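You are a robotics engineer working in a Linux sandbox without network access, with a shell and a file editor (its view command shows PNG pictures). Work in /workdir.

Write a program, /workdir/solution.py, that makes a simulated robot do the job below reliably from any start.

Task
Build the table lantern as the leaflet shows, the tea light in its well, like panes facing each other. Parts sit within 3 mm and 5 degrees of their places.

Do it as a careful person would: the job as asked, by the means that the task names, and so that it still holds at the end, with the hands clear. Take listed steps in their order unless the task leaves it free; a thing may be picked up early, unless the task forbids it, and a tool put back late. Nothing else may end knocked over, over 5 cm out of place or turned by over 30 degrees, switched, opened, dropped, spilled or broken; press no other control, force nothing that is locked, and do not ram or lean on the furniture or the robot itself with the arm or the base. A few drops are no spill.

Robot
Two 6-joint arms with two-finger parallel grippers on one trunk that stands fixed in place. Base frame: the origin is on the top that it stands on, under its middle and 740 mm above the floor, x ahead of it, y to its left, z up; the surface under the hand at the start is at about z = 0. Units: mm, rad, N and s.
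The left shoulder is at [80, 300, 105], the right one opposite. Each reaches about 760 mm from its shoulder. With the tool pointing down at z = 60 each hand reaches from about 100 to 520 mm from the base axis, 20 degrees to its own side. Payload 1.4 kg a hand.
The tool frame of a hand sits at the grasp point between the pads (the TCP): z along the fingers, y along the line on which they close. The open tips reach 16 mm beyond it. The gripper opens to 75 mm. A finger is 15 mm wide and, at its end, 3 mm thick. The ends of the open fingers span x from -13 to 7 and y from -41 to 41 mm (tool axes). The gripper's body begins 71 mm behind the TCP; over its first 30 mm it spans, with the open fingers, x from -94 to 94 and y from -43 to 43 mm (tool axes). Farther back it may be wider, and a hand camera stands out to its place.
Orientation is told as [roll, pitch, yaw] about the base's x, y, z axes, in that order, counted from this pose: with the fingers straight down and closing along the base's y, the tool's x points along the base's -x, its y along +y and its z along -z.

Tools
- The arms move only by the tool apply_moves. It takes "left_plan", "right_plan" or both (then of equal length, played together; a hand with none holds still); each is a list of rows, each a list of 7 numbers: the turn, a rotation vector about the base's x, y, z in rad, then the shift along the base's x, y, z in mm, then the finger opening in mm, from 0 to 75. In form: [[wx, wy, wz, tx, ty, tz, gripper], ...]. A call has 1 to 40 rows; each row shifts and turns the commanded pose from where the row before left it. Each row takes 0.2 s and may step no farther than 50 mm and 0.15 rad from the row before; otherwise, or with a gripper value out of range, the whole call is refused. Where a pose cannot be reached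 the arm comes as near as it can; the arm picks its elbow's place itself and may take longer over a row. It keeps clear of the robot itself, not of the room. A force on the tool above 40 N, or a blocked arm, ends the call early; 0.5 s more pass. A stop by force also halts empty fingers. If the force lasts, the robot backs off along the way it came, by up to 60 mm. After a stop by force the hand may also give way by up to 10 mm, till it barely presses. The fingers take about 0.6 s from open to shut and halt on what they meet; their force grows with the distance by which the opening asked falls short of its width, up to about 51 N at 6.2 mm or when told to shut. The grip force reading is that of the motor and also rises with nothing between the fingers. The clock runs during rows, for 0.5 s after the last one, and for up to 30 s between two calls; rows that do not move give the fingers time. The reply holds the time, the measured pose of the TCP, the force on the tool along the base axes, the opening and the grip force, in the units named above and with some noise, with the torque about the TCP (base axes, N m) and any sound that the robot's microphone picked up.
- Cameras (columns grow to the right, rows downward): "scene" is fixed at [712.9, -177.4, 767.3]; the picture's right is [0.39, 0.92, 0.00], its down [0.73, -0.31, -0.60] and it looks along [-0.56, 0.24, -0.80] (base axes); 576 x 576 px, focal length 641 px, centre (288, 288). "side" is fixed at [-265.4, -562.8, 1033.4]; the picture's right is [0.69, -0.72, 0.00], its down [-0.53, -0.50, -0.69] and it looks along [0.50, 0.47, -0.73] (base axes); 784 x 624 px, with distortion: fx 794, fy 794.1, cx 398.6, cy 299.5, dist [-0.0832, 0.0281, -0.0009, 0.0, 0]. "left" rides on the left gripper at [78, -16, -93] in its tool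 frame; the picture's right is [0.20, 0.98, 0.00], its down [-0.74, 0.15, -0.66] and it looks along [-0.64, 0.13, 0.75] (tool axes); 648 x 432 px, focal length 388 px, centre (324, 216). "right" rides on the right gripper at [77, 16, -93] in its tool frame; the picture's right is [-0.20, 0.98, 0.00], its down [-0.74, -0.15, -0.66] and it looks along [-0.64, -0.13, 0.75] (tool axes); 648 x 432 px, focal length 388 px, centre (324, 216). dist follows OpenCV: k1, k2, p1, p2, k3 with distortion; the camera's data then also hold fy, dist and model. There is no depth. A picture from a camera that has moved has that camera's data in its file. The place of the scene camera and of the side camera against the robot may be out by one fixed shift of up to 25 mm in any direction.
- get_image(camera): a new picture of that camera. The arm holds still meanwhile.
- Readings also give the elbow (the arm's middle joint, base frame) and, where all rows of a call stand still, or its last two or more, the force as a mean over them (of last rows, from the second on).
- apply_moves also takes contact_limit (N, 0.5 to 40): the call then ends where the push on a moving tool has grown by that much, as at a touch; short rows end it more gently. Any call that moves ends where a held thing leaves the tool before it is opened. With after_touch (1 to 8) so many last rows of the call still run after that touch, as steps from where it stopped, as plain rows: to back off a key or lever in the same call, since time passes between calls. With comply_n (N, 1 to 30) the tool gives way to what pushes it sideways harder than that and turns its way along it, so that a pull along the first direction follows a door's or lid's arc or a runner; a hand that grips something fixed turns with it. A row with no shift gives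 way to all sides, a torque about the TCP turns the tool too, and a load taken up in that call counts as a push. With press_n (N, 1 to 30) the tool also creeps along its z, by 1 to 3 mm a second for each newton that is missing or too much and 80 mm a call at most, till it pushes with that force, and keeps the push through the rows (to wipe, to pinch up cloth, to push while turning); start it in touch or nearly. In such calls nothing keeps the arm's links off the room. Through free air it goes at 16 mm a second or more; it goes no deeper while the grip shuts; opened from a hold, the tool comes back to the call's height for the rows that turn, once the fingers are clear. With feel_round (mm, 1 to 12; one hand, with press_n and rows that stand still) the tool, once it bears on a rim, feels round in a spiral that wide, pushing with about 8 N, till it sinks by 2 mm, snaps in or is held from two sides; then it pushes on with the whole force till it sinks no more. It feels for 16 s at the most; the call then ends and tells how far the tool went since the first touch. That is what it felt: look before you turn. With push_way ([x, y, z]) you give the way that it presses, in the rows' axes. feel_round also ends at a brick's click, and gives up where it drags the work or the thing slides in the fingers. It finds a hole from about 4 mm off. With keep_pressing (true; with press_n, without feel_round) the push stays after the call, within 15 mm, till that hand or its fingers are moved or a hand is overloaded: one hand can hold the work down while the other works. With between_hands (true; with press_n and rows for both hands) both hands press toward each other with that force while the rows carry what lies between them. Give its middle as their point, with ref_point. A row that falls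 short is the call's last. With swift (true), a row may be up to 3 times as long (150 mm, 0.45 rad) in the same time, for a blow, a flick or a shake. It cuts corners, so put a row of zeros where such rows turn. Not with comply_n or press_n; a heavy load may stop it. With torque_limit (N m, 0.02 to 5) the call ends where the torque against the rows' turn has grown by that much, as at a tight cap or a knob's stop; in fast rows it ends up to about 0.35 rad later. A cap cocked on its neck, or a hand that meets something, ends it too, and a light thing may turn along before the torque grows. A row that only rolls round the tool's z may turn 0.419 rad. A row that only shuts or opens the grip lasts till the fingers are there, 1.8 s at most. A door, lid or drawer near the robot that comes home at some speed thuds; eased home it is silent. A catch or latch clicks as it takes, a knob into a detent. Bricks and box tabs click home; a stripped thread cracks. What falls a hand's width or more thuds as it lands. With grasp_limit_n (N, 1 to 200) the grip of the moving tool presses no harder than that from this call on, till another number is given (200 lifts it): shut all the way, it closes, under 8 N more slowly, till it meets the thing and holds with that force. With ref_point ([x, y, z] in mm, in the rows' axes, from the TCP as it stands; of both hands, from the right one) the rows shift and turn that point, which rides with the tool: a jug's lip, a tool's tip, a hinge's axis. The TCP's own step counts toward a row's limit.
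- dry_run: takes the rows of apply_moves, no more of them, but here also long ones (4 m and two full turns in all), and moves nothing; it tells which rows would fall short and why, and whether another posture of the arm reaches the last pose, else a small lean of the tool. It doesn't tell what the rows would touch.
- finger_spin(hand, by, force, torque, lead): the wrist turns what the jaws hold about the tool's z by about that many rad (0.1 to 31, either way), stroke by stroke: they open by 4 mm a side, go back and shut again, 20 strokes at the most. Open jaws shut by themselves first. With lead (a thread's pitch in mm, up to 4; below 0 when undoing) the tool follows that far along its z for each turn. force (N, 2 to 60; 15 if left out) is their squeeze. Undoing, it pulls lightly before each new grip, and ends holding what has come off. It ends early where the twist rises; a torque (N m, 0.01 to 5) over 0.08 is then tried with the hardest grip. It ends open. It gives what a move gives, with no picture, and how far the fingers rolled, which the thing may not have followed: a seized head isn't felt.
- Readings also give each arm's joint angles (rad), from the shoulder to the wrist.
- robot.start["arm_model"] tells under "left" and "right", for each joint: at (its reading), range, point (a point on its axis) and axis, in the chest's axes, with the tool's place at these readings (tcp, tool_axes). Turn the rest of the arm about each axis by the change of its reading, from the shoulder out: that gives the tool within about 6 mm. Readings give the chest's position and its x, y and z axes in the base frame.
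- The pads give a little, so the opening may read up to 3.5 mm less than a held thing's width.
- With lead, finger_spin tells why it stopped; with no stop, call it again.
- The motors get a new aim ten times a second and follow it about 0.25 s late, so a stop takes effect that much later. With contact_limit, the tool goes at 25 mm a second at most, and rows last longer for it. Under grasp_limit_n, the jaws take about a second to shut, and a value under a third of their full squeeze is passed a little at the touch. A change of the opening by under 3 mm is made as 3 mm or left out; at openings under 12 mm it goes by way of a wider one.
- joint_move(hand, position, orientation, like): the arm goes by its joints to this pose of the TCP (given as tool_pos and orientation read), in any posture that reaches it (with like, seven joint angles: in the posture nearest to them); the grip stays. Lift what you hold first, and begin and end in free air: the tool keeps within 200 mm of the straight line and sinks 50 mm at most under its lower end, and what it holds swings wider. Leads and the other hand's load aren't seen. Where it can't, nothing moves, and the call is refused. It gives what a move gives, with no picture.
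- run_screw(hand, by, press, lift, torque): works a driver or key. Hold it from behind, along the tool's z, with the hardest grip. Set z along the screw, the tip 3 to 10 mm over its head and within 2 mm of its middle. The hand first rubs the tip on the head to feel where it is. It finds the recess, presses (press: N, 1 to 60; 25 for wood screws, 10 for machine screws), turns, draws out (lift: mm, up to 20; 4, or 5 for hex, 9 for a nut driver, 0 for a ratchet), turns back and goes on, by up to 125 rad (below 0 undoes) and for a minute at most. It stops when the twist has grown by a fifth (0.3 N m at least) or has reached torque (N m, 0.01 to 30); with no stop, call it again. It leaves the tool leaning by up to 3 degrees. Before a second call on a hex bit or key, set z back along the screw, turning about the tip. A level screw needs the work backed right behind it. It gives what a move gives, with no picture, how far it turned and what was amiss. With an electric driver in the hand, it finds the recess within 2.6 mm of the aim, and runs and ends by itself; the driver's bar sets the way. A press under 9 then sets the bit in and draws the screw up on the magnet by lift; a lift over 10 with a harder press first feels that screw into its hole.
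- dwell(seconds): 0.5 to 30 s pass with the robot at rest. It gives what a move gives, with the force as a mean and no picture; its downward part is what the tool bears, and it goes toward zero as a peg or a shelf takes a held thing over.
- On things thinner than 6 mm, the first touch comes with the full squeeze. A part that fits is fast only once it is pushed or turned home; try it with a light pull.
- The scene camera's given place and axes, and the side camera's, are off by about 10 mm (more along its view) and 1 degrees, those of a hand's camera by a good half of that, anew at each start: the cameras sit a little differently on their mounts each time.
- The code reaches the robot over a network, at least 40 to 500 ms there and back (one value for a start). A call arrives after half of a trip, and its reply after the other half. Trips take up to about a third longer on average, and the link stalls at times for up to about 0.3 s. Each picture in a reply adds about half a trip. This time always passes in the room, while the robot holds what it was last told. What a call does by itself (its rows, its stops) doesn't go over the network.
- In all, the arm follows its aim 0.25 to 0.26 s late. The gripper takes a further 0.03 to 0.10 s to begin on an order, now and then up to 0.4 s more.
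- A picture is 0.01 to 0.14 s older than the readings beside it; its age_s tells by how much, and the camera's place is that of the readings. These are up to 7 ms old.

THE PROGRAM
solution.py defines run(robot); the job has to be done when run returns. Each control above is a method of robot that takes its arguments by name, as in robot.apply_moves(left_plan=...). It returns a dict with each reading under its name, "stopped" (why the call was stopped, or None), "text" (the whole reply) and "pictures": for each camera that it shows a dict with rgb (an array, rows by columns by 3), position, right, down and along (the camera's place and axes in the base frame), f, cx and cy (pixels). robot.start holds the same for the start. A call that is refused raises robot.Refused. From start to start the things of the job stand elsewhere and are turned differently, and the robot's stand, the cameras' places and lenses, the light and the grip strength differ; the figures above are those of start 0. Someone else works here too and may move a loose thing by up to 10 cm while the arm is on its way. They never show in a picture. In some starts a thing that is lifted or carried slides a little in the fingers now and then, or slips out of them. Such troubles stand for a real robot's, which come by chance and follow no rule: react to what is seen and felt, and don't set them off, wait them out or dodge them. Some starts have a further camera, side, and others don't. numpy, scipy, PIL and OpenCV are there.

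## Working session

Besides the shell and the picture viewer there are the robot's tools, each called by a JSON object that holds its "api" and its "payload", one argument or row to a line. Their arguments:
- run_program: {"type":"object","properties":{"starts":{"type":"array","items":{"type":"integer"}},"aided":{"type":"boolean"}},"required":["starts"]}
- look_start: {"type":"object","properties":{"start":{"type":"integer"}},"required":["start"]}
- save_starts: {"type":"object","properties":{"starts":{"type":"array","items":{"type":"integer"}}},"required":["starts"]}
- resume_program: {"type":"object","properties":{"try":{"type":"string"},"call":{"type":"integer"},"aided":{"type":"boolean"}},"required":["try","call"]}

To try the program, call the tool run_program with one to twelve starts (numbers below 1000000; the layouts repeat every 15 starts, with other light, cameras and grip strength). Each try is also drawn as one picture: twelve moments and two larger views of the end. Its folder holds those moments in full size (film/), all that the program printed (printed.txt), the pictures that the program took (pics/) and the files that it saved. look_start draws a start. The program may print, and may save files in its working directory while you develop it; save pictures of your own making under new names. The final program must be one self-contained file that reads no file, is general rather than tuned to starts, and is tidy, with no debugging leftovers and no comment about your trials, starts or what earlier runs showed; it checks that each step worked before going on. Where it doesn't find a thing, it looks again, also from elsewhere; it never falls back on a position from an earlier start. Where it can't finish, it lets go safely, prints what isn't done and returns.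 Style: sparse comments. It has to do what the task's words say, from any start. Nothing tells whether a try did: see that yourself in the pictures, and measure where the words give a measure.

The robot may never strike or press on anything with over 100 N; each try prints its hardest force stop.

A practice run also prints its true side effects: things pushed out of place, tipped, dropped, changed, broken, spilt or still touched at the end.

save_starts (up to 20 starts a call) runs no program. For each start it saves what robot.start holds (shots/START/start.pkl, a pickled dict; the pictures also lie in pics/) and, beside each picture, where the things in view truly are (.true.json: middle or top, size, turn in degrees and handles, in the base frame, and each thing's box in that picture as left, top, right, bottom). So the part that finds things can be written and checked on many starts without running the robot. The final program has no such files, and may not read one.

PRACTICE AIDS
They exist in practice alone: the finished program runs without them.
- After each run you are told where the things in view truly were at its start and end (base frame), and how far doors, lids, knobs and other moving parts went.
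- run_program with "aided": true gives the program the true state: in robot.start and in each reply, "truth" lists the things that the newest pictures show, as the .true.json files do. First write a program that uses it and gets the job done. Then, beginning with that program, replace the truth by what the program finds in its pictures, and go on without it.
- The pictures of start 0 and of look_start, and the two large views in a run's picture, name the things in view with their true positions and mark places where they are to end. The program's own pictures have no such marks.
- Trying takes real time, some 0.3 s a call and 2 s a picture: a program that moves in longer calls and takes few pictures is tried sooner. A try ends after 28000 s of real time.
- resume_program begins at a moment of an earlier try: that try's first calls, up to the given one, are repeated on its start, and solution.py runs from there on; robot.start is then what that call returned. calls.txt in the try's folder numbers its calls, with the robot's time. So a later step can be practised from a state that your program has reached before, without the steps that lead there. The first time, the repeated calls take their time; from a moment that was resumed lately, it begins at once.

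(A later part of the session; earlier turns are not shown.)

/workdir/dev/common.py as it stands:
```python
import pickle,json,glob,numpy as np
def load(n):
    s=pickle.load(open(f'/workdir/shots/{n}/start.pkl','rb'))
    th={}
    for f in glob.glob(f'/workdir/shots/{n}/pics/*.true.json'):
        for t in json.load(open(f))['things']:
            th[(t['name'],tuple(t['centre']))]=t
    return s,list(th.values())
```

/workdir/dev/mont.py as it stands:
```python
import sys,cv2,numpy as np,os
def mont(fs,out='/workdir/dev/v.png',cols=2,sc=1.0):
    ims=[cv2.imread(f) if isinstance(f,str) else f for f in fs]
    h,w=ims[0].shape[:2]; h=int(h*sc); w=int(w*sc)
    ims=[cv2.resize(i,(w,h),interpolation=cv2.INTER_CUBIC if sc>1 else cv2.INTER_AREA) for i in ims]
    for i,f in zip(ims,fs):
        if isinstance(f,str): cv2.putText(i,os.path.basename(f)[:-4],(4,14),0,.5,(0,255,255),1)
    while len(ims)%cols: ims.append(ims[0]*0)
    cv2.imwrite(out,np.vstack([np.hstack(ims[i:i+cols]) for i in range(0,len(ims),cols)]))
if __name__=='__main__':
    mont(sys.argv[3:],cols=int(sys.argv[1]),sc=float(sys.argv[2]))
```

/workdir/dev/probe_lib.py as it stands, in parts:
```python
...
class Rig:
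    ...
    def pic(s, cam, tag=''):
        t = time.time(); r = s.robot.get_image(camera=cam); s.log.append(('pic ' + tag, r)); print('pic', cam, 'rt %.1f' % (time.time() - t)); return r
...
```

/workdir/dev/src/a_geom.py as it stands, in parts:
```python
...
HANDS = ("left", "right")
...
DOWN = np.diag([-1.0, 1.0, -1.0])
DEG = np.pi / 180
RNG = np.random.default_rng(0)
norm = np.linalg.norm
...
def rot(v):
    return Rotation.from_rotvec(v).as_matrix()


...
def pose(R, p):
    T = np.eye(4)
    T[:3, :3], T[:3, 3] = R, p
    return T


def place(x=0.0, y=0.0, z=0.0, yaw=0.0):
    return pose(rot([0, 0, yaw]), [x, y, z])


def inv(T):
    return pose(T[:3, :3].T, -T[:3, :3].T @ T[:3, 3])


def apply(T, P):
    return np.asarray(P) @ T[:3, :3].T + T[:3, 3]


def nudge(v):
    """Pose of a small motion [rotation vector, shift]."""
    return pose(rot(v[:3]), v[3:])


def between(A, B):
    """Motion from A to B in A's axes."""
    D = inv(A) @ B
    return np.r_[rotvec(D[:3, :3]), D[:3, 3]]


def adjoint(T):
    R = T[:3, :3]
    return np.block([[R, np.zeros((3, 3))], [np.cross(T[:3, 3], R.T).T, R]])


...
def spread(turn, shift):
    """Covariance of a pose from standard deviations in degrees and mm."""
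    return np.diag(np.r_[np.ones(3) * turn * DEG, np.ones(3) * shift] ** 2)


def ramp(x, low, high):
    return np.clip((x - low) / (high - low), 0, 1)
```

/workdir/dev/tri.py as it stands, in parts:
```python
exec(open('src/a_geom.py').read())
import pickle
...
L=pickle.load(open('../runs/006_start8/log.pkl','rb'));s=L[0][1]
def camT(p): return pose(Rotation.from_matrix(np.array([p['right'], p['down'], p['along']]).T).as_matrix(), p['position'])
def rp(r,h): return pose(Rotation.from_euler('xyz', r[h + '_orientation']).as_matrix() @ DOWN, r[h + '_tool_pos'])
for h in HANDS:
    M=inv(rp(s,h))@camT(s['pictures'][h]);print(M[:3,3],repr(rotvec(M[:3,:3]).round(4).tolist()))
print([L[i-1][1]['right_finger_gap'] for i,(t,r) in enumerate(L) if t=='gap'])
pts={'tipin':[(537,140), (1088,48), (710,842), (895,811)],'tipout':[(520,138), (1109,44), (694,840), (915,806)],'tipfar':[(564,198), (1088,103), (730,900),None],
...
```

View /workdir/dev/v.png

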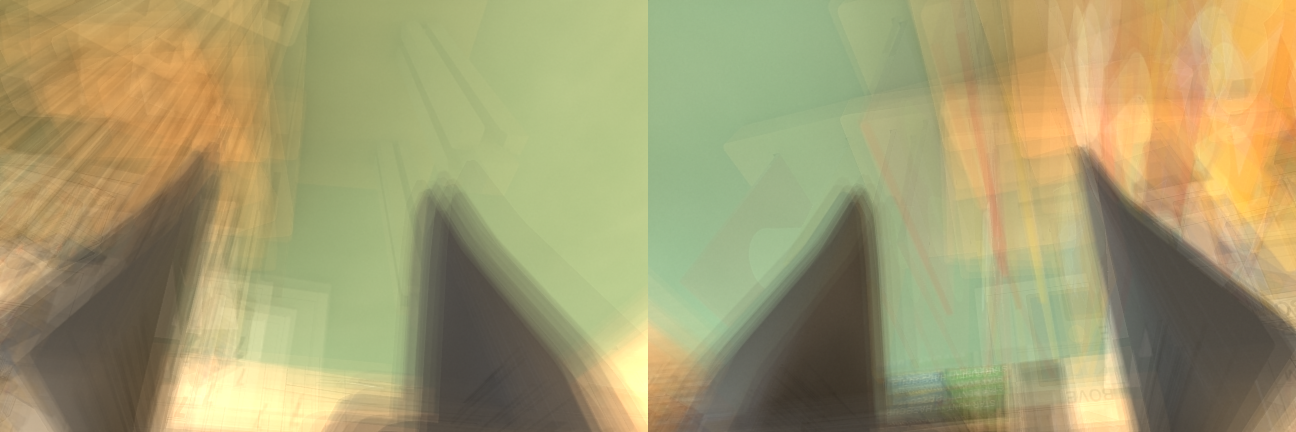

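```bash
cd /workdir/dev; cat > src/b_shape.py <<'E'
# ---------------------------------------------------------------- shapes

CREASE, RIM, OUTLINE, PRINT = range(4)
UP = np.array([0.0, 0.0, 1.0])
CORNERS = np.array([[1.0, 1.0], [-1.0, 1.0], [-1.0, -1.0], [1.0, -1.0]])


class Shape:
    """Convex solids that hide things, and edges to match. A RIM has a dark hollow beside its first face."""

    def __init__(self, stuff):
        self.stuff = stuff
        self.solids, self.edges = [], []

    def solid(self, points):
        points = np.asarray(points, float)
        planes = np.unique(ConvexHull(points).equations.round(5), axis=0)
        middle = (points.min(0) + points.max(0)) / 2
        self.solids.append((planes, middle, norm(points - middle, axis=1).max(), points))

    def edge(self, a, b, first, second, kind=CREASE, stuff=None):
        """Seen from outside, the first face lies to the left of the way from a to b."""
        self.edges.append(np.r_[a, b, first, second, kind, STUFFS.index(stuff or self.stuff)])

    def loft(self, rings, solid=True, stuff=None, foot=True):
        """A body through counter-clockwise rings, given from the bottom up."""
        rings = np.array(rings)
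        ahead = np.roll(rings, -1, 1)
        sides = np.cross((ahead - rings)[:-1], rings[1:] - rings[:-1])
        sides /= norm(sides, axis=2, keepdims=True)
        caps = np.tile(UP, (1, rings.shape[1], 1))
        faces = np.concatenate([-caps, sides, caps])
        for k, i in np.ndindex(rings.shape[:2]):
            lines = [(rings[k, i], ahead[k, i], faces[k + 1, i], faces[k, i])] if k or foot else []
            if k < len(sides):
                lines.append((rings[k, i], rings[k + 1, i], sides[k, i - 1], sides[k, i]))
            for a, b, first, second in lines:
                self.edge(a, b, first, second, OUTLINE if first @ second > 0.8 else CREASE, stuff)
        if solid:
            self.solid(rings.reshape(-1, 3))

    def hollow(self, outline, kind=RIM, up=1):
        for a, b in zip(outline, np.roll(outline, -1, 0)):
            wall = np.cross(UP, b - a) / norm(b - a)
            self.edge(*((b, a) if up > 0 else (a, b)), UP * up, wall, kind)

    def done(self):
        self.edges = np.array(self.edges)
        self.points = np.vstack([s[3] for s in self.solids])
        self.middle = (self.points.min(0) + self.points.max(0)) / 2
        self.half = np.ptp(self.points, axis=0) / 2
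        return self

    def hides(self, eye, P, grow=0.0):
        """Which points lie behind this shape as seen from the eye, all in the shape's axes."""
        hidden = np.zeros(len(P), bool)
        rays = P - eye
        length = (rays * rays).sum(1)
        for planes, middle, radius, _ in self.solids:
            t = np.clip(rays @ (middle - eye) / length, 0, 1)
            near = np.flatnonzero(~hidden & (norm(eye + rays * t[:, None] - middle, axis=1) < radius + 2 * abs(grow)))
            if len(near):
                rate = rays[near] @ planes[:, :3].T
                rate[np.abs(rate) < 1e-9] = 1e-9
                t = (grow - planes[:, :3] @ eye - planes[:, 3]) / rate
                hidden[near] = np.where(rate < 0, t, 0).max(1, initial=0) < np.where(rate > 0, t, 1).min(1, initial=1)
        return hidden


def square(half, z, at=(0, 0), radius=0.0):
    xy = CORNERS * (np.asarray(half) - radius)
    if radius:
        turns = (np.arange(4)[:, None] + np.linspace(0, 1, 4)) * np.pi / 2
        xy = (xy[:, None] + radius * np.stack([np.cos(turns), np.sin(turns)], -1)).reshape(-1, 2)
    return np.c_[xy + at, np.full(len(xy), z)]


def circle(radius, z, count=24):
    turns = np.arange(count) * 2 * np.pi / count
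    return np.c_[radius * np.cos(turns), radius * np.sin(turns), np.full(count, z)]


E
cat > src/d_match.py <<'E'
# ---------------------------------------------------------------- pictures

def likeness(colours, stuff):
    """How much each colour looks like a material, from 0 to 1."""
    r, g, b = np.moveaxis(np.asarray(colours, np.float32) + 5, -1, 0)
    warm, deep = np.log(r / g), np.log(g / b)
    if stuff == "table":
        return ramp(-warm, 0.0, 0.08) * ramp(deep, 0.0, 0.1)
    if stuff == "wood":
        return ramp(warm, 0.03, 0.14) * ramp(deep, 0.12, 0.26)
    if stuff == "yellow":
        return ramp(warm, 0.03, 0.14) * ramp(deep, 0.25, 0.5)
    if stuff == "red":
        return ramp(warm - deep, 0.05, 0.25) * ramp(warm, 0.15, 0.3)
    if stuff == "blue":
        return ramp(-deep, 0.05, 0.2) * ramp(-warm, 0.05, 0.2)
    if stuff == "white":
        return ramp(warm, -0.1, -0.02) * ramp(-deep, -0.36, -0.24) * ramp(g, 60, 95)
    return ramp(-np.abs(deep - warm), -0.36, -0.2) * ramp(-g, -150, -110) * ramp(-warm, -0.36, -0.26)


class Picture:
    def __init__(self, data):
        self.f = data["f"]
        self.centre = np.array([data["cx"], data["cy"]]) - 0.5
        axes = np.array([data["right"], data["down"], data["along"]]).T
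        self.told = pose(Rotation.from_matrix(axes).as_matrix(), data["position"])
        self.rgb = cv2.GaussianBlur(np.asarray(data["rgb"], np.float32), (0, 0), 0.6)
        self.size = np.array(self.rgb.shape[1::-1])

    def project(self, P):
        return self.f * P[..., :2] / np.maximum(P[..., 2:], 1.0) + self.centre

    def shows(self, P, border=3):
        uv = self.project(P)
        return (P[..., 2] > 15) & (uv > border).all(-1) & (uv < self.size - 1 - border).all(-1)

    def at(self, uv):
        flat = uv.reshape(len(uv), -1, 2).astype(np.float32)
        colours = cv2.remap(self.rgb, flat, None, cv2.INTER_LINEAR, borderMode=cv2.BORDER_REPLICATE)
        return colours.reshape(uv.shape[:-1] + (3,))


class Stretches:
    """The visible edges of a shape at a pose in the camera's axes, cut into short stretches."""

    def __init__(self, picture, shape, T, blockers, step=12.0):
        eye = inv(T)[:3, 3]
        E = shape.edges
        to_eye = eye - (E[:, :3] + E[:, 3:6]) / 2
        first, second = (E[:, 6:9] * to_eye).sum(1) > 0, (E[:, 9:12] * to_eye).sum(1) > 0
        use = np.flatnonzero(np.where(E[:, 12] == OUTLINE, first ^ second, first | second))
        way = E[use, 3:6] - E[use, :3]
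        pixels = norm(np.cross(way, to_eye[use]), axis=1) / (to_eye[use] ** 2).sum(1) * picture.f
        counts = np.clip(np.round(pixels / step), 1, 24).astype(int)
        index, parts = np.repeat(use, counts), np.repeat(counts, counts)
        order = np.arange(len(index)) - np.repeat(np.cumsum(counts) - counts, counts)
        way = np.repeat(way, counts, 0) / parts[:, None]
        P = E[index, :3] + way * (order[:, None] + 0.5)
        C = apply(T, P)
        along = picture.project(apply(T, P + way / 2)) - picture.project(apply(T, P - way / 2))
        length = norm(along, axis=1)
        keep = np.flatnonzero(picture.shows(C, 5) & (length > 2.5))
        keep = keep[~shape.hides(eye, P[keep], -0.12)]
        for other, U, grow in blockers:
            keep = keep[~other.hides(inv(U)[:3, 3], apply(inv(U), C[keep]), grow)]
        uv = picture.project(C)
        along /= np.maximum(length, 1e-6)[:, None]
        out = np.c_[-along[:, 1], along[:, 0]] * np.where(first[index], 1, -1)[:, None]
        kind = np.where((first ^ second)[index] & (E[index, 12] != RIM), OUTLINE, E[index, 12])
        kind[(kind == RIM) & ~first[index]] = OUTLINE

        # A crease right beside another edge can't be told from it.
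        gap = uv[keep][None] - uv[keep][:, None]
        beside = ((np.abs((gap * out[keep][:, None]).sum(2)) < 3.5) & (norm(gap, axis=2) < step)
                  & (np.abs(along[keep] @ along[keep].T) > 0.98) & (index[keep][None] != index[keep][:, None]))
        keep = keep[~(beside.any(1) & (kind[keep] == CREASE))]

        self.picture = picture
        self.P, self.uv, self.along, self.out = P[keep], uv[keep], along[keep], out[keep]
        self.length, self.kind, self.index = length[keep], kind[keep], index[keep]
        self.stuff = E[self.index, 13].astype(int)
        self.worth = np.sqrt(np.minimum(self.length / step, 1)) * np.where(self.kind == CREASE, 0.4, 1.0)

    def slopes(self, T):
        """Offsets of the stretches along their normals at pose T, and how they change with a nudge."""
        C = apply(T, self.P)
        across = np.c_[self.out, -(self.out * C[:, :2]).sum(1) / C[:, 2]] * (self.picture.f / C[:, 2:])
        across = across @ T[:3, :3]
        return ((self.picture.project(C) - self.uv) * self.out).sum(1), np.c_[np.cross(self.P, across), across]

    def search(self, reach, most=6):
        """The likeliest colour steps on each normal: their offsets and weights."""
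        span = int(reach.max()) + 4
        offsets = np.arange(-span, span + 1.0)
        sideways = np.linspace(-0.33, 0.33, 5) * np.minimum(self.length, 14)[:, None]
        uv = (self.uv[:, None, None] + self.out[:, None, None] * offsets[:, None, None]
              + (self.along[:, None] * sideways[..., None])[:, None])
        profile = self.picture.at(uv).mean(2)
        change = profile[:, 2:] - profile[:, :-2]
        steep = norm(change, axis=2)
        before, mid, after = steep[:, 1:-3], steep[:, 2:-2], steep[:, 3:-1]
        inner, outer = (profile[:, :-6] + profile[:, 1:-5] * 3) / 4, (profile[:, 6:] + profile[:, 5:-1] * 3) / 4
        contrast = mid / (norm(profile[:, 3:-3], axis=2) + 40)
        weight = contrast ** 2 / (contrast ** 2 + 0.05 ** 2) * (0.7 + 0.3 * ramp(contrast, 0.05, 0.25))
        inside, outside = np.zeros_like(weight), np.zeros_like(weight)
        for s in np.unique(self.stuff):
            rows = self.stuff == s
            inside[rows], outside[rows] = likeness(inner[rows], STUFFS[s]), likeness(outer[rows], STUFFS[s])
        darker = change[:, 2:-2].sum(2) < 0
        kind = self.kind[:, None]
        weight *= (0.1 + 0.9 * inside) * np.select(
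            [kind == RIM, kind == CREASE, kind == PRINT],
            [darker * (1 - 0.7 * likeness(outer, "table")), 0.1 + 0.9 * outside, change[:, 2:-2, 2] > 0],
            1 - 0.35 * outside)
        weight *= (mid >= before) & (mid > after) & (np.abs(offsets[3:-3]) <= reach[:, None])
        where = offsets[3:-3] + np.clip((after - before) / np.maximum(2 * (2 * mid - before - after), 1e-6), -0.5, 0.5)
        best = np.argsort(-weight, axis=1)[:, :most]
        self.found, self.weight = np.take_along_axis(where, best, 1), np.take_along_axis(weight, best, 1)

    def pull(self, offsets, width):
        """For given offsets: how well each stretch is borne out, and the way to its colour step."""
        miss = self.found - offsets[..., None]
        fit = self.weight * np.exp(-0.5 * (miss / width) ** 2)
        best = fit.argmax(-1)[..., None]
        return np.take_along_axis(fit, best, -1)[..., 0], np.take_along_axis(miss, best, -1)[..., 0]


class Match:
    """The pose of a shape in a picture, near a guess with a given covariance."""

    def __init__(self, picture, shape, guess, cov, blockers=(), tries=240):
        self.T, self.support, self.share, self.size = guess, 0.0, 0.0, 0.0
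        self.guess, self.stiff = guess, np.linalg.inv(cov)
        for stage in range(4):
            edges = Stretches(picture, shape, self.T, blockers)
            self.size = edges.worth.sum()
            if len(edges.P) < 6:
                self.support = self.share = 0.0
                return
            J = edges.slopes(self.T)[1]
            sigma = np.sqrt(np.einsum("ni,ij,nj->n", J, cov, J))
            edges.search(np.clip(3 * sigma + 3, 4, (45, 12, 4, 4)[stage]), 6 if stage < 2 else 3)
            before = self.T
            if stage < 2:
                self.T = self.T @ nudge(self.best_draw(edges, J, cov, tries // (1 + stage)))
            self.settle(edges)
            if stage and np.abs(J @ between(before, self.T)).max() < 1:
                break

    def best_draw(self, edges, J, cov, tries):
        """Draws poses that each meet a few colour steps exactly and keeps the best supported one."""
        home = between(self.T, self.guess)
        x, S = np.tile(home, (tries, 1)), np.tile(cov, (tries, 1, 1))
        odds = edges.weight[:, 0] * edges.worth / np.sqrt(np.bincount(edges.index)[edges.index]) + 1e-9
        for i in RNG.choice(len(J), (12, tries), p=odds / odds.sum()):
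            gain = np.einsum("hij,hj->hi", S, J[i])
            var = (gain * J[i]).sum(1) + 0.5
            miss = edges.found[i] - (J[i] * x).sum(1)[:, None]
            chance = np.cumsum(edges.weight[i] ** 2 * np.exp(-0.4 * miss ** 2 / var[:, None]), 1)
            pick = (chance < (RNG.random(tries) * (chance[:, -1] + 0.03))[:, None]).sum(1)
            gain *= (pick < miss.shape[1])[:, None]
            x += gain * (miss[np.arange(tries), pick % miss.shape[1]] / var)[:, None]
            S -= gain[:, :, None] * gain[:, None] / var[:, None, None]
        x[0] = 0

        def merit(x, width):
            return edges.pull(x @ J.T, width)[0] @ edges.worth - 0.3 * (((x - home) @ self.stiff) * (x - home)).sum(1)

        x = x[np.argsort(-merit(x, 1.8))[:16]]
        for width in (2.5, 1.8, 1.2, 1.0):
            fit, miss = edges.pull(x @ J.T, width)
            fit = fit * edges.worth * 2
            A = (J.T * fit[:, None]) @ J + self.stiff
            x += np.linalg.solve(A, ((fit * miss) @ J - (x - home) @ self.stiff)[..., None])[..., 0]
        return x[merit(x, 0.9).argmax()]

    def settle(self, edges):
        # Stretches of one edge share their error, so a long edge counts less than its length.
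        trust = edges.worth / (0.3 ** 2 + 0.15 ** 2 * np.bincount(edges.index)[edges.index])
        for width in (1.3, 1.0, 0.8, 0.8):
            offsets, J = edges.slopes(self.T)
            fit, miss = edges.pull(offsets, width)
            self.info = (J.T * fit * trust) @ J
            drive = (fit * trust * miss) @ J
            step = np.linalg.solve(self.info + self.stiff, drive + self.stiff @ between(self.T, self.guess))
            self.T, self.drive = self.T @ nudge(step), drive - self.info @ step
        self.edges, self.fit, self.miss = edges, fit, miss
        self.support = fit @ edges.worth
        self.share = self.support / self.size


E
cat > parts0.py <<'E'
STUFFS = ["wood", "yellow", "red", "blue", "white", "dark"]
def base_shape(half=66,h=20,rad=6,pitch=52,sock=5.5,well=20.5):
    s=Shape('wood'); s.loft([square(half,0,radius=rad),square(half,h,radius=rad)])
    for c in CORNERS: s.hollow(square(sock,h,c*pitch))
    s.hollow(circle(well,h)); return s.done()
def block_shape(hx=60,hy=60,h=22,rad=6):
    s=Shape('wood'); s.loft([square((hx,hy),0,radius=rad),square((hx,hy),h,radius=rad)]); return s.done()
def frame_shape(half=66,h=16,rad=6,pitch=52,sock=5.5,win=38):
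    s=Shape('wood'); s.loft([square(half,0,radius=rad),square(half,h,radius=rad)],solid=False)
    for z,up in ((0,-1),(h,1)):
        for c in CORNERS: s.hollow(square(sock,z,c*pitch),up=up)
        s.hollow(square(win,z),CREASE,up)
    ring=square(half,0,radius=rad)
    for k in range(4):
        q=np.vstack([np.roll(ring,-4*k-1,0)[:6],np.roll(square(win,0),-k,0)[:2]])
        s.solid(np.vstack([q,q+UP*h]))
    return s.done()
def post_shape(half=9,groove=2.25,mouth=3.7,lead=3,core=5,tip=3,cham=3,lo=11,hi=121,top=132):
    s=Shape('wood')
    s.loft([square(tip,0),square(core,cham),square(core,top-cham),square(tip,top)])
    for k in range(4):
        R=rot([0,0,k*np.pi/2]);X,Y=R[:,0],R[:,1]
        p=lambda x,y,z:R@[x,y,z]
        s.solid([p(x,y,z) for z,g in ((lo,groove),(hi-lead,groove),(hi,mouth)) for x in (g,half) for y in (g,half)])
        s.edge(p(half,half,lo),p(half,half,hi),X,Y)
        s.edge(p(half,groove,hi-lead),p(half,groove,lo),X,-Y,RIM)
        s.edge(p(groove,half,lo),p(groove,half,hi-lead),Y,-X,RIM)
        s.edge(p(half,groove,lo),p(half,half,lo),X,-UP)
        s.edge(p(half,half,lo),p(groove,half,lo),Y,-UP)
        s.edge(p(half,mouth,hi),p(half,half,hi),UP,X)
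        s.edge(p(half,half,hi),p(mouth,half,hi),UP,Y)
    return s.done()
def pane_shape(stuff,hw=46,ht=1.5,h=108):
    s=Shape(stuff); s.loft([square((hw,ht),0),square((hw,ht),h)]); return s.done()
def light_shape(r=19,h=17):
    s=Shape('white'); s.loft([circle(r,0),circle(r,h)]); s.solid(np.vstack([circle(3,h,6),circle(5,h+9,6),circle(1,37,6)])); return s.done()
def roof_shape(half=60,plug=35,z0=8,z1=12,z2=36,top=12,kr=11,h=56):
    s=Shape('blue'); s.loft([square(half,z0),square(half,z1),square(top,z2)]); s.solid(np.vstack([square(plug,0),square(plug,z0)]))
    s.loft([circle(kr,z2,16),circle(kr,h,16)],stuff='wood'); return s.done()
E
cat > dv.py <<'E'
import pickle,time,glob
from mont import mont
np.set_printoptions(precision=2,suppress=True,linewidth=200)
def rp(r,h): return pose(Rotation.from_euler('xyz', r[h + '_orientation']).as_matrix() @ DOWN, r[h + '_tool_pos'])
def shots(run):
    L=pickle.load(open(f'/workdir/runs/{run}/log.pkl','rb'));m=L[0][1];prev=m;out=[]
    for tag,r in L[1:]:
        if 'clock' in r: prev=m;m=r
        else:
            for h,p in r['pictures'].items():
                if h in HANDS: out.append(dict(tag=tag,h=h,data=p,pic=Picture(p),r=m,prev=prev,truth=r['truth'],start=L[0][1],run=run))
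    return out
def tpose(t): return place(t['centre'][0],t['centre'][1],t['foot_top_z'][0],t['yaw']*DEG)
def draw(pic,ms,sc=2,gam=.8):
    im=cv2.resize(np.clip(255*(pic.rgb[...,::-1]/255)**gam,0,255).astype('uint8'),None,fx=sc,fy=sc,interpolation=cv2.INTER_CUBIC)
    for m in ms:
        if not hasattr(m,'edges'): continue
        e=m.edges;uv=pic.project(apply(m.T,e.P))
        for u,a,l,f in zip(uv,e.along,e.length,m.fit):
            q=[tuple((((u+s*a*l*.3)+.5)*sc*16-8).astype(int).tolist()) for s in(-1,1)]
            cv2.line(im,*q,(0,255,0) if f>.4 else (255,255,0) if f>.15 else (0,0,255),1,cv2.LINE_AA,4)
    return im
E
cat > fing.py <<'E'
for f in ('src/a_geom.py','src/b_shape.py','parts0.py','src/d_match.py','dv.py'): exec(open(f).read())
from common import load
from scipy.optimize import least_squares
MOUNT={'left':pose(rot(np.array([-34.35,-27.94,74.72])*DEG),[78.45,-15,-92.8]),'right':pose(rot(np.array([-29.49,-36.24,96.81])*DEG),[77,15.2,-93.1])}
V0=np.array([[-50,.7,-46],[-28,.4,-11],[-7.5,.2,12.8],[2.6,.2,12.6],[2.4,2.9,13.5],[2.4,8,-13.3],[0,27.3,-50.8]])
S=[]
for n in range(20):
    s,_=load(n)
    for h in HANDS: S.append(dict(pic=Picture(s['pictures'][h]),h=h,gap=75,key=(n,h)))
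for n in (3,8,10):
    A=shots(f'006_start{n}')
    for i,a in enumerate(A):
        gap=a['r'][a['h']+'_finger_gap']
        if a['tag']=='gap' and gap>10 or i%8==7 and gap>10: S.append(dict(pic=a['pic'],h=a['h'],gap=gap,key=(n,a['h'])))
def shape(V,gap,h):
    s=Shape('dark');s.solid(square(1,500).tolist()+[[0,0,501]]);ids=[]
    for f,sg in enumerate((-1,1)):
        P=(V[f]+[0,gap/2,0])*[1,sg,1]
        for k in range(len(P)-1):
            if k<3 and gap/2-sg*MOUNT[h][1,3]<8: continue
            a,b=P[k],P[k+1]
            if sg>0:a,b=b,a
            s.edge(a,b,[1,0,0],[-1,0,0],OUTLINE);ids.append((f,k))
    s.ids=np.array(ids);return s.done()
V=np.array([V0,V0]);keys=sorted(set(s['key'] for s in S));X={k:np.zeros(6) for k in keys}
for it in range(4):
    obs=[];sh=[]
    for s in S:
        q=shape(V,s['gap'],s['h']);T=inv(MOUNT[s['h']]@nudge(X[s['key']]))
        m=Match(s['pic'],q,inv(MOUNT[s['h']]),spread(.7,4));s['m']=m;sh.append(m.share)
        e=Stretches(s['pic'],q,m.T,());e.search(np.full(len(e.P),9 if it<2 else 4));fit,miss=e.pull(np.zeros(len(e.P)),6 if it<2 else 2)
        k=fit>.4;obs.append((s,q.ids[e.index[k]],e.uv[k]+e.out[k]*miss[k,None]))
    def res(x):
        W=x[:42].reshape(2,7,3);Y=x[42:].reshape(-1,6);r=[((W-V0)/[6,2,6]).ravel()*.3,(Y/np.r_[[.4*DEG]*3,3,3,3]).ravel()*.5,(W[0,1:5]-W[1,1:5]).ravel(),(W[:,2:4,1]).ravel()*5]
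        for s,ids,uv in obs:
            T=inv(MOUNT[s['h']]@nudge(Y[keys.index(s['key'])]))
            U=s['pic'].project(apply(T,(W+[0,s['gap']/2,0])*np.array([[1,-1,1],[1,1,1]])[:,None]))
            a,b=U[ids[:,0],ids[:,1]],U[ids[:,0],ids[:,1]+1];d=(b-a)/norm(b-a,axis=1)[:,None]
            r.append((uv-a)[:,0]*d[:,1]-(uv-a)[:,1]*d[:,0])
        return np.concatenate(r)
    x=np.r_[V.ravel(),np.ravel([X[k] for k in keys])]
    for _ in range(4):
        r=res(x);J=np.array([(res(x+1e-5*d)-r)/1e-5 for d in np.eye(len(x))]).T;w=1/(1+(r/.7)**2);w[:42+240+16]=1
        x-=np.linalg.solve((J.T*w)@J,(J.T*w)@r)
    V=x[:42].reshape(2,7,3);Y=x[42:].reshape(-1,6);X=dict(zip(keys,Y))
    print(it,np.median(abs(res(x))),np.percentile(sh,[0,10,50]))
print(V.round(2).tolist());print(Y.std(0)/np.r_[[DEG]*3,1,1,1],Y[::2].mean(0),Y[1::2].mean(0),abs(Y).max(0))
pickle.dump((V,X),open('fing.pkl','wb'))
mont([draw(s['pic'],[s['m']],1) for s in [S[i] for i in np.argsort(sh)[[0,1,2,30]]]],cols=2)
E
time python3 fing.py
```

```text
0 0.10931573601545275 [0.23 0.58 0.65]
1 0.08446267459538559 [0.41 0.78 0.87]
2 0.07071209049699378 [0.7  0.79 0.87]
3 0.06946058923216158 [0.7  0.79 0.87]
[[[-55.58, 2.74, -39.76], [-17.97, 0.13, 1.52], [-5.02, 0.08, 15.76], [5.67, 0.1, 15.76], [5.99, 2.81, 15.91], [6.21, 7.54, -11.46], [6.29, 25.97, -55.78]], [[-55.56, 2.75, -39.79], [-18.05, 0.14, 1.55], [-5.05, 0.08, 15.75], [5.61, 0.12, 15.81], [5.99, 2.82, 15.92], [6.18, 7.58, -11.45], [6.22, 26.02, -55.61]]]
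[0.26 0.34 0.25 3.76 3.3  7.07] [-0.    0.    0.   -2.53  1.01  0.43] [ 0.    0.   -0.    1.   -1.25 -0.93] [ 0.01  0.01  0.01 10.6   7.59 15.96]
real	0m18.467s
user	0m19.582s
sys	0m0.741s
```

View /workdir/dev/v.png

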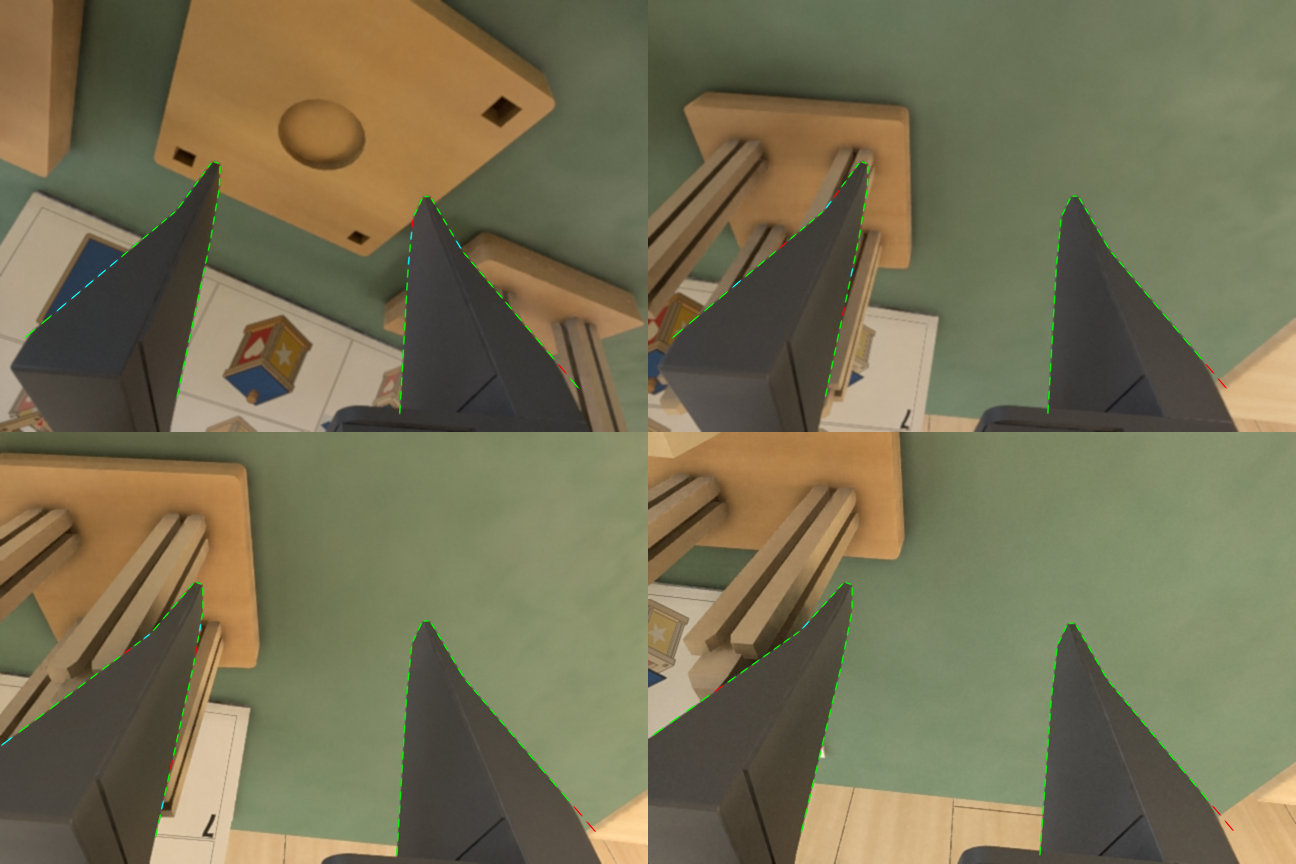

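```bash
cd /workdir/dev; cat >> parts0.py <<'E'
def hand_shape(gap):
    s=Shape('dark')
    for sg in (-1,1):
        f=lambda P:(np.array(P)+[0,gap/2,0])*[1,sg,1]
        s.solid(f([[-5,0,15.8],[5.7,0,15.8],[6,2.8,15.9],[-5,2.8,15.9],[6.2,7.6,-11.5],[6.2,.8,-11.5],[-30,.8,-11.5],[-30,4,-11.5]]))
        s.solid(f([[6.2,7.6,-11.5],[6.2,.8,-11.5],[-30,.8,-11.5],[-30,4,-11.5],[6.3,25,-53],[6.3,26,-67],[6.3,4,-67],[-10,26,-75],[-88,4,-75],[-88,26,-75]]))
    s.solid(np.vstack([square((43,56),z,(-44,0)) for z in (-101,-71)]))
    return s.done()
E
cat > meas.py <<'E'
for f in ('src/a_geom.py','src/b_shape.py','parts0.py','src/d_match.py','dv.py'): exec(open(f).read())
MOUNT={'left':pose(rot(np.array([-34.35,-27.94,74.72])*DEG),[78.45,-15,-92.8]),'right':pose(rot(np.array([-29.49,-36.24,96.81])*DEG),[77,15.2,-93.1])}
V,X=pickle.load(open('fing.pkl','rb'))
A=[]
for n in (3,8,10):
    for a in shots(f'006_start{n}')+(shots('005_start10') if n==10 else []):
        a['n']=n;a['M']=MOUNT[a['h']]@nudge(X[n,a['h']]);a['tool']=rp(a['r'],a['h']);A.append(a)
HS=hand_shape(75)
SH={'lantern base':base_shape(),'post holder':block_shape(),'pane holder':block_shape(95,60,24),'top frame':frame_shape(),'grooved post':post_shape(),'star pane':pane_shape('yellow'),'heart pane':pane_shape('red'),'battery tea light':light_shape(),'lantern roof':roof_shape()}
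def blockers(a,C,skip):
    return [(HS,inv(a['M']),1.2)]+[(SH[t['name']],inv(C)@tpose(t),2.5) for t in a['truth'] if t is not skip and t['name'] in SH and 'holder' not in t['name']]
E
cat > m1.py <<'E'
exec(open('meas.py').read())
ims=[];out=[]
print('mount consistency',np.std([between(MOUNT[a['h']],inv(a['tool'])@a['pic'].told) for a in A if a['n']==3 and a['h']=='left'],0)*[57,57,57,1,1,1])
t0=time.time()
for i,a in enumerate(A):
    t=[t for t in a['truth'] if t['name']=='lantern base']
    if not t: continue
    C=a['tool']@a['M'];O=tpose(t[0]);Ad=adjoint(inv(O)@a['tool'])
    m=Match(a['pic'],SH['lantern base'],inv(C)@O,Ad@spread(3,6)@Ad.T,blockers(a,C,t[0]))
    if m.size<45: continue
    a['m']=m;d=between(a['tool'],O@inv(m.T)@inv(a['M']))
    if a['tag']=='lantern base' and i%3==0:print(i,a['n'],a['h'],'%.2f %d'%(m.share,m.size),d*[57.3,57.3,57.3,1,1,1])
    if a['tag']=='lantern base':ims.append((m.share,draw(a['pic'],[m],1)))
    out.append((i,m.T,m.share))
print(time.time()-t0,len(out))
pickle.dump(out,open('m1.pkl','wb'))
ims.sort(key=lambda x:x[0]);mont([ims[i][1] for i in (0,4,20,50)],cols=2)
E
python3 m1.py
```

```text
mount consistency [0.06 0.05 0.06 0.21 0.21 0.17]
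9 3 left 0.66 99 [-1.98  1.44 -1.08 -2.26  8.03  2.18]
12 3 left 0.64 102 [ 0.31  1.57 -2.35  3.59  3.67 -4.06]
15 3 left 0.64 100 [-2.36  0.75 -1.09 -4.5   7.71  2.29]
18 3 left 0.51 98 [-2.16  1.76 -0.34 -1.05  8.1  -0.03]
21 3 left 0.66 86 [-2.35  1.37 -1.43 -0.51  5.73  0.33]
36 3 right 0.78 85 [-1.24 -2.74  0.96  1.67  2.65  0.54]
39 3 right 0.66 86 [-1.71 -1.56  1.53  1.17  4.06 -3.9 ]
42 3 right 0.66 93 [ 1.03 -2.56  0.84 -0.11  2.36  0.82]
45 3 right 0.77 79 [ 2.48  0.64  1.18 -1.87 -0.31 -2.51]
48 3 right 0.65 105 [ 1.44 -2.06  1.37 -1.89  2.26 -1.85]
72 8 left 0.68 103 [-2.36  0.32  4.04 -4.18  1.3   1.78]
75 8 left 0.69 83 [-1.6  -1.51  3.25 -4.01 -2.2  -1.03]
78 8 left 0.68 96 [-1.52  1.72  3.69 -5.37  5.2  -0.08]
81 8 left 0.61 99 [-0.48 -2.08  3.72  0.82 -2.8   1.22]
99 8 right 0.78 94 [-3.68  0.52  0.5   5.09  6.73  3.74]
102 8 right 0.65 90 [  3.67   0.49  -0.82  -2.48 -10.57   7.61]
105 8 right 0.78 87 [ 2.7  -2.42 -0.33 -7.54 -4.91  7.98]
108 8 right 0.76 80 [ 2.32 -2.56 -1.99 -8.36 -7.45 12.82]
111 8 right 0.72 90 [  3.84  -0.49  -0.54  -4.2  -10.91   7.65]
132 10 left 0.67 90 [2.22 1.08 4.49 2.6  0.02 3.44]
135 10 left 0.59 93 [-0.59  2.67  4.02  0.98  6.16  0.66]
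138 10 left 0.65 94 [2.16 1.06 4.74 0.7  0.67 3.42]
141 10 left 0.66 88 [1.7  2.02 4.42 1.58 2.73 1.27]
144 10 left 0.70 84 [-2.69 -2.42  4.65 -3.46  1.18  5.43]
162 10 right 0.67 94 [0.28 0.4  2.29 3.72 0.67 0.23]
165 10 right 0.68 96 [ 0.1   0.28  2.92  2.03  1.58 -0.53]
168 10 right 0.77 90 [-0.51  0.24  2.75  2.38  3.94  1.52]
171 10 right 0.80 110 [ 0.7  -0.09  2.6  -0.22 -2.17  1.62]
3.5390164852142334 131
```

View /workdir/dev/v.png

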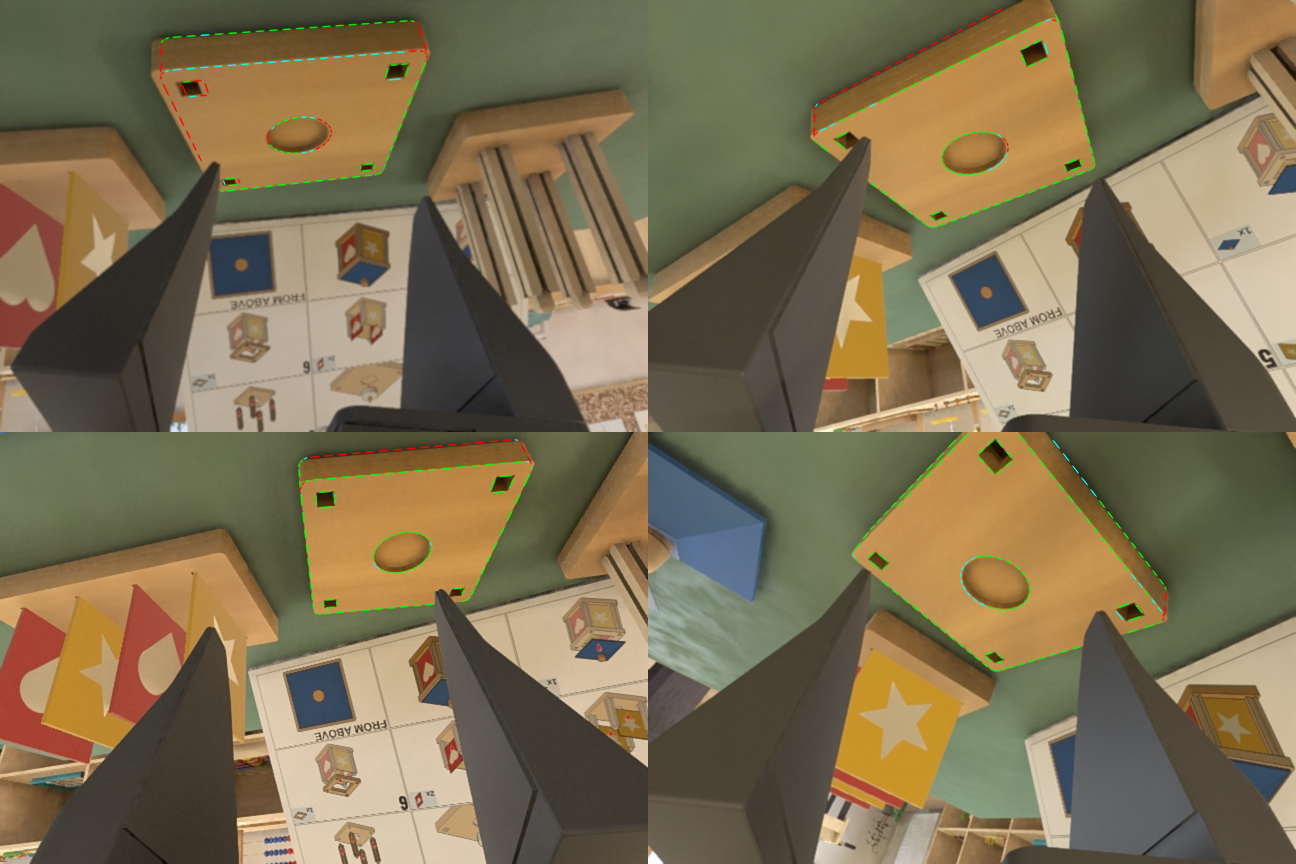

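```bash
cd /workdir/dev; sed -i 's/def base_shape(half=66,h=20,rad=6,/def base_shape(half=66,h=20,z0=2,rad=6,/; 0,/s.loft(\[square(half,0,radius=rad),square(half,h,radius=rad)\])/s//s.loft([square(half,z0,radius=rad),square(half,h,radius=rad)])/' parts0.py
cat > m2.py <<'E'
exec(open('meas.py').read())
import inspect,sys
def collect(name,minsize,minshare,top=25):
    out=[]
    for a in A:
        if a['run'].startswith('005'): continue
        C=a['tool']@a['M'];cov=spread(3,6)
        if 'C' in a and name!='lantern base': C=a['C'];cov=spread(.7,1.5)
        for t in a['truth']:
            if t['name']!=name: continue
            O=tpose(t);Ad=adjoint(inv(O)@a['tool']);bl=blockers(a,C,t)
            m=Match(a['pic'],SH[name],inv(C)@O,Ad@cov@Ad.T+spread(.7,.7),bl)
            if m.size>minsize and m.share>minshare: out.append((a,m,bl,O))
    out.sort(key=lambda o:-o[1].support*o[1].share)
    for a,m,bl,O in out:
        if name in('lantern base','top frame','post holder') and m.share>.55 and 'C' not in a: a['C']=O@inv(m.T)
    return out[:top]
def tune(name,fn,free,minsize=30,minshare=.3,args=()):
    P={k:v.default for k,v in inspect.signature(fn).parameters.items() if v.default is not inspect._empty}
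    obs=collect(name,minsize,minshare)
    def score(P,w,keep=False):
        sh=fn(*args,**P);tot=0;sz=0
        for a,m,bl,O in obs:
            T=m.T;e=Stretches(a['pic'],sh,T,bl);e.search(np.full(len(e.P),5),3);m.settle(e)
            tot+=e.pull(e.slopes(m.T)[0],w)[0]@e.worth;sz+=e.worth.sum()
            if not keep:m.T=T
        return tot/sz
    for d,w in ((2,1.5),(1,1),(.4,.7),(.15,.5)):
        best=score(P,w,True)
        for k in free:
            for sg in (1,-1):
                for _ in range(5):
                    Q=dict(P);Q[k]+=sg*d
                    try:s=score(Q,w)
                    except Exception: break
                    if s<=best:break
                    P,best=Q,s
    print(name,len(obs),{k:round(v,2) for k,v in P.items()},round(score(P,.8,True),2),flush=True);SH[name]=fn(*args,**P)
    for a,m,bl,O in obs[:2]:
        im=draw(a['pic'],[m],3);uv=m.edges.uv*3;c=(uv.min(0)+uv.max(0))/2;r=int(np.ptp(uv,axis=0).max()+30)
        ims.append(cv2.resize(cv2.getRectSubPix(im,(r,r),tuple(c)),(480,480),interpolation=cv2.INTER_AREA))
ims=[]
tune('lantern base',base_shape,['z0','rad','pitch','sock','well'])
tune('top frame',frame_shape,['win','h','rad','pitch','sock'])
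tune('post holder',block_shape,['h','rad'])
tune('grooved post',post_shape,['groove','lo','hi','core','tip','cham','mouth'])
tune('battery tea light',light_shape,['h'],10)
tune('lantern roof',roof_shape,['z0','z1','z2','top','kr'],20,.2)
mont(ims,cols=4)
E
time python3 m2.py
```

```text
lantern base 25 {'half': 66, 'h': 20, 'z0': 2.25, 'rad': 3.85, 'pitch': 52, 'sock': 5.25, 'well': 19.75} 0.95
top frame 25 {'half': 66, 'h': 15.85, 'rad': 3.75, 'pitch': 52, 'sock': 5.5, 'win': 40} 0.89
post holder 8 {'hx': 60, 'hy': 60, 'h': 20.0, 'rad': 3.4} 0.83
grooved post 25 {'half': 9, 'groove': 2.0, 'mouth': 11.9, 'lead': 3, 'core': 5, 'tip': -0.6, 'cham': 3.3, 'lo': 9.35, 'hi': 124.6, 'top': 132} 0.9
battery tea light 25 {'r': 19, 'h': 16.15} 0.89
lantern roof 25 {'half': 60, 'plug': 35, 'z0': 8, 'z1': 12.15, 'z2': 32, 'top': 15, 'kr': 11, 'h': 56} 0.7<string>:30: RuntimeWarning: invalid value encountered in divide

real	0m33.110s
user	0m32.637s
sys	0m0.663s
```

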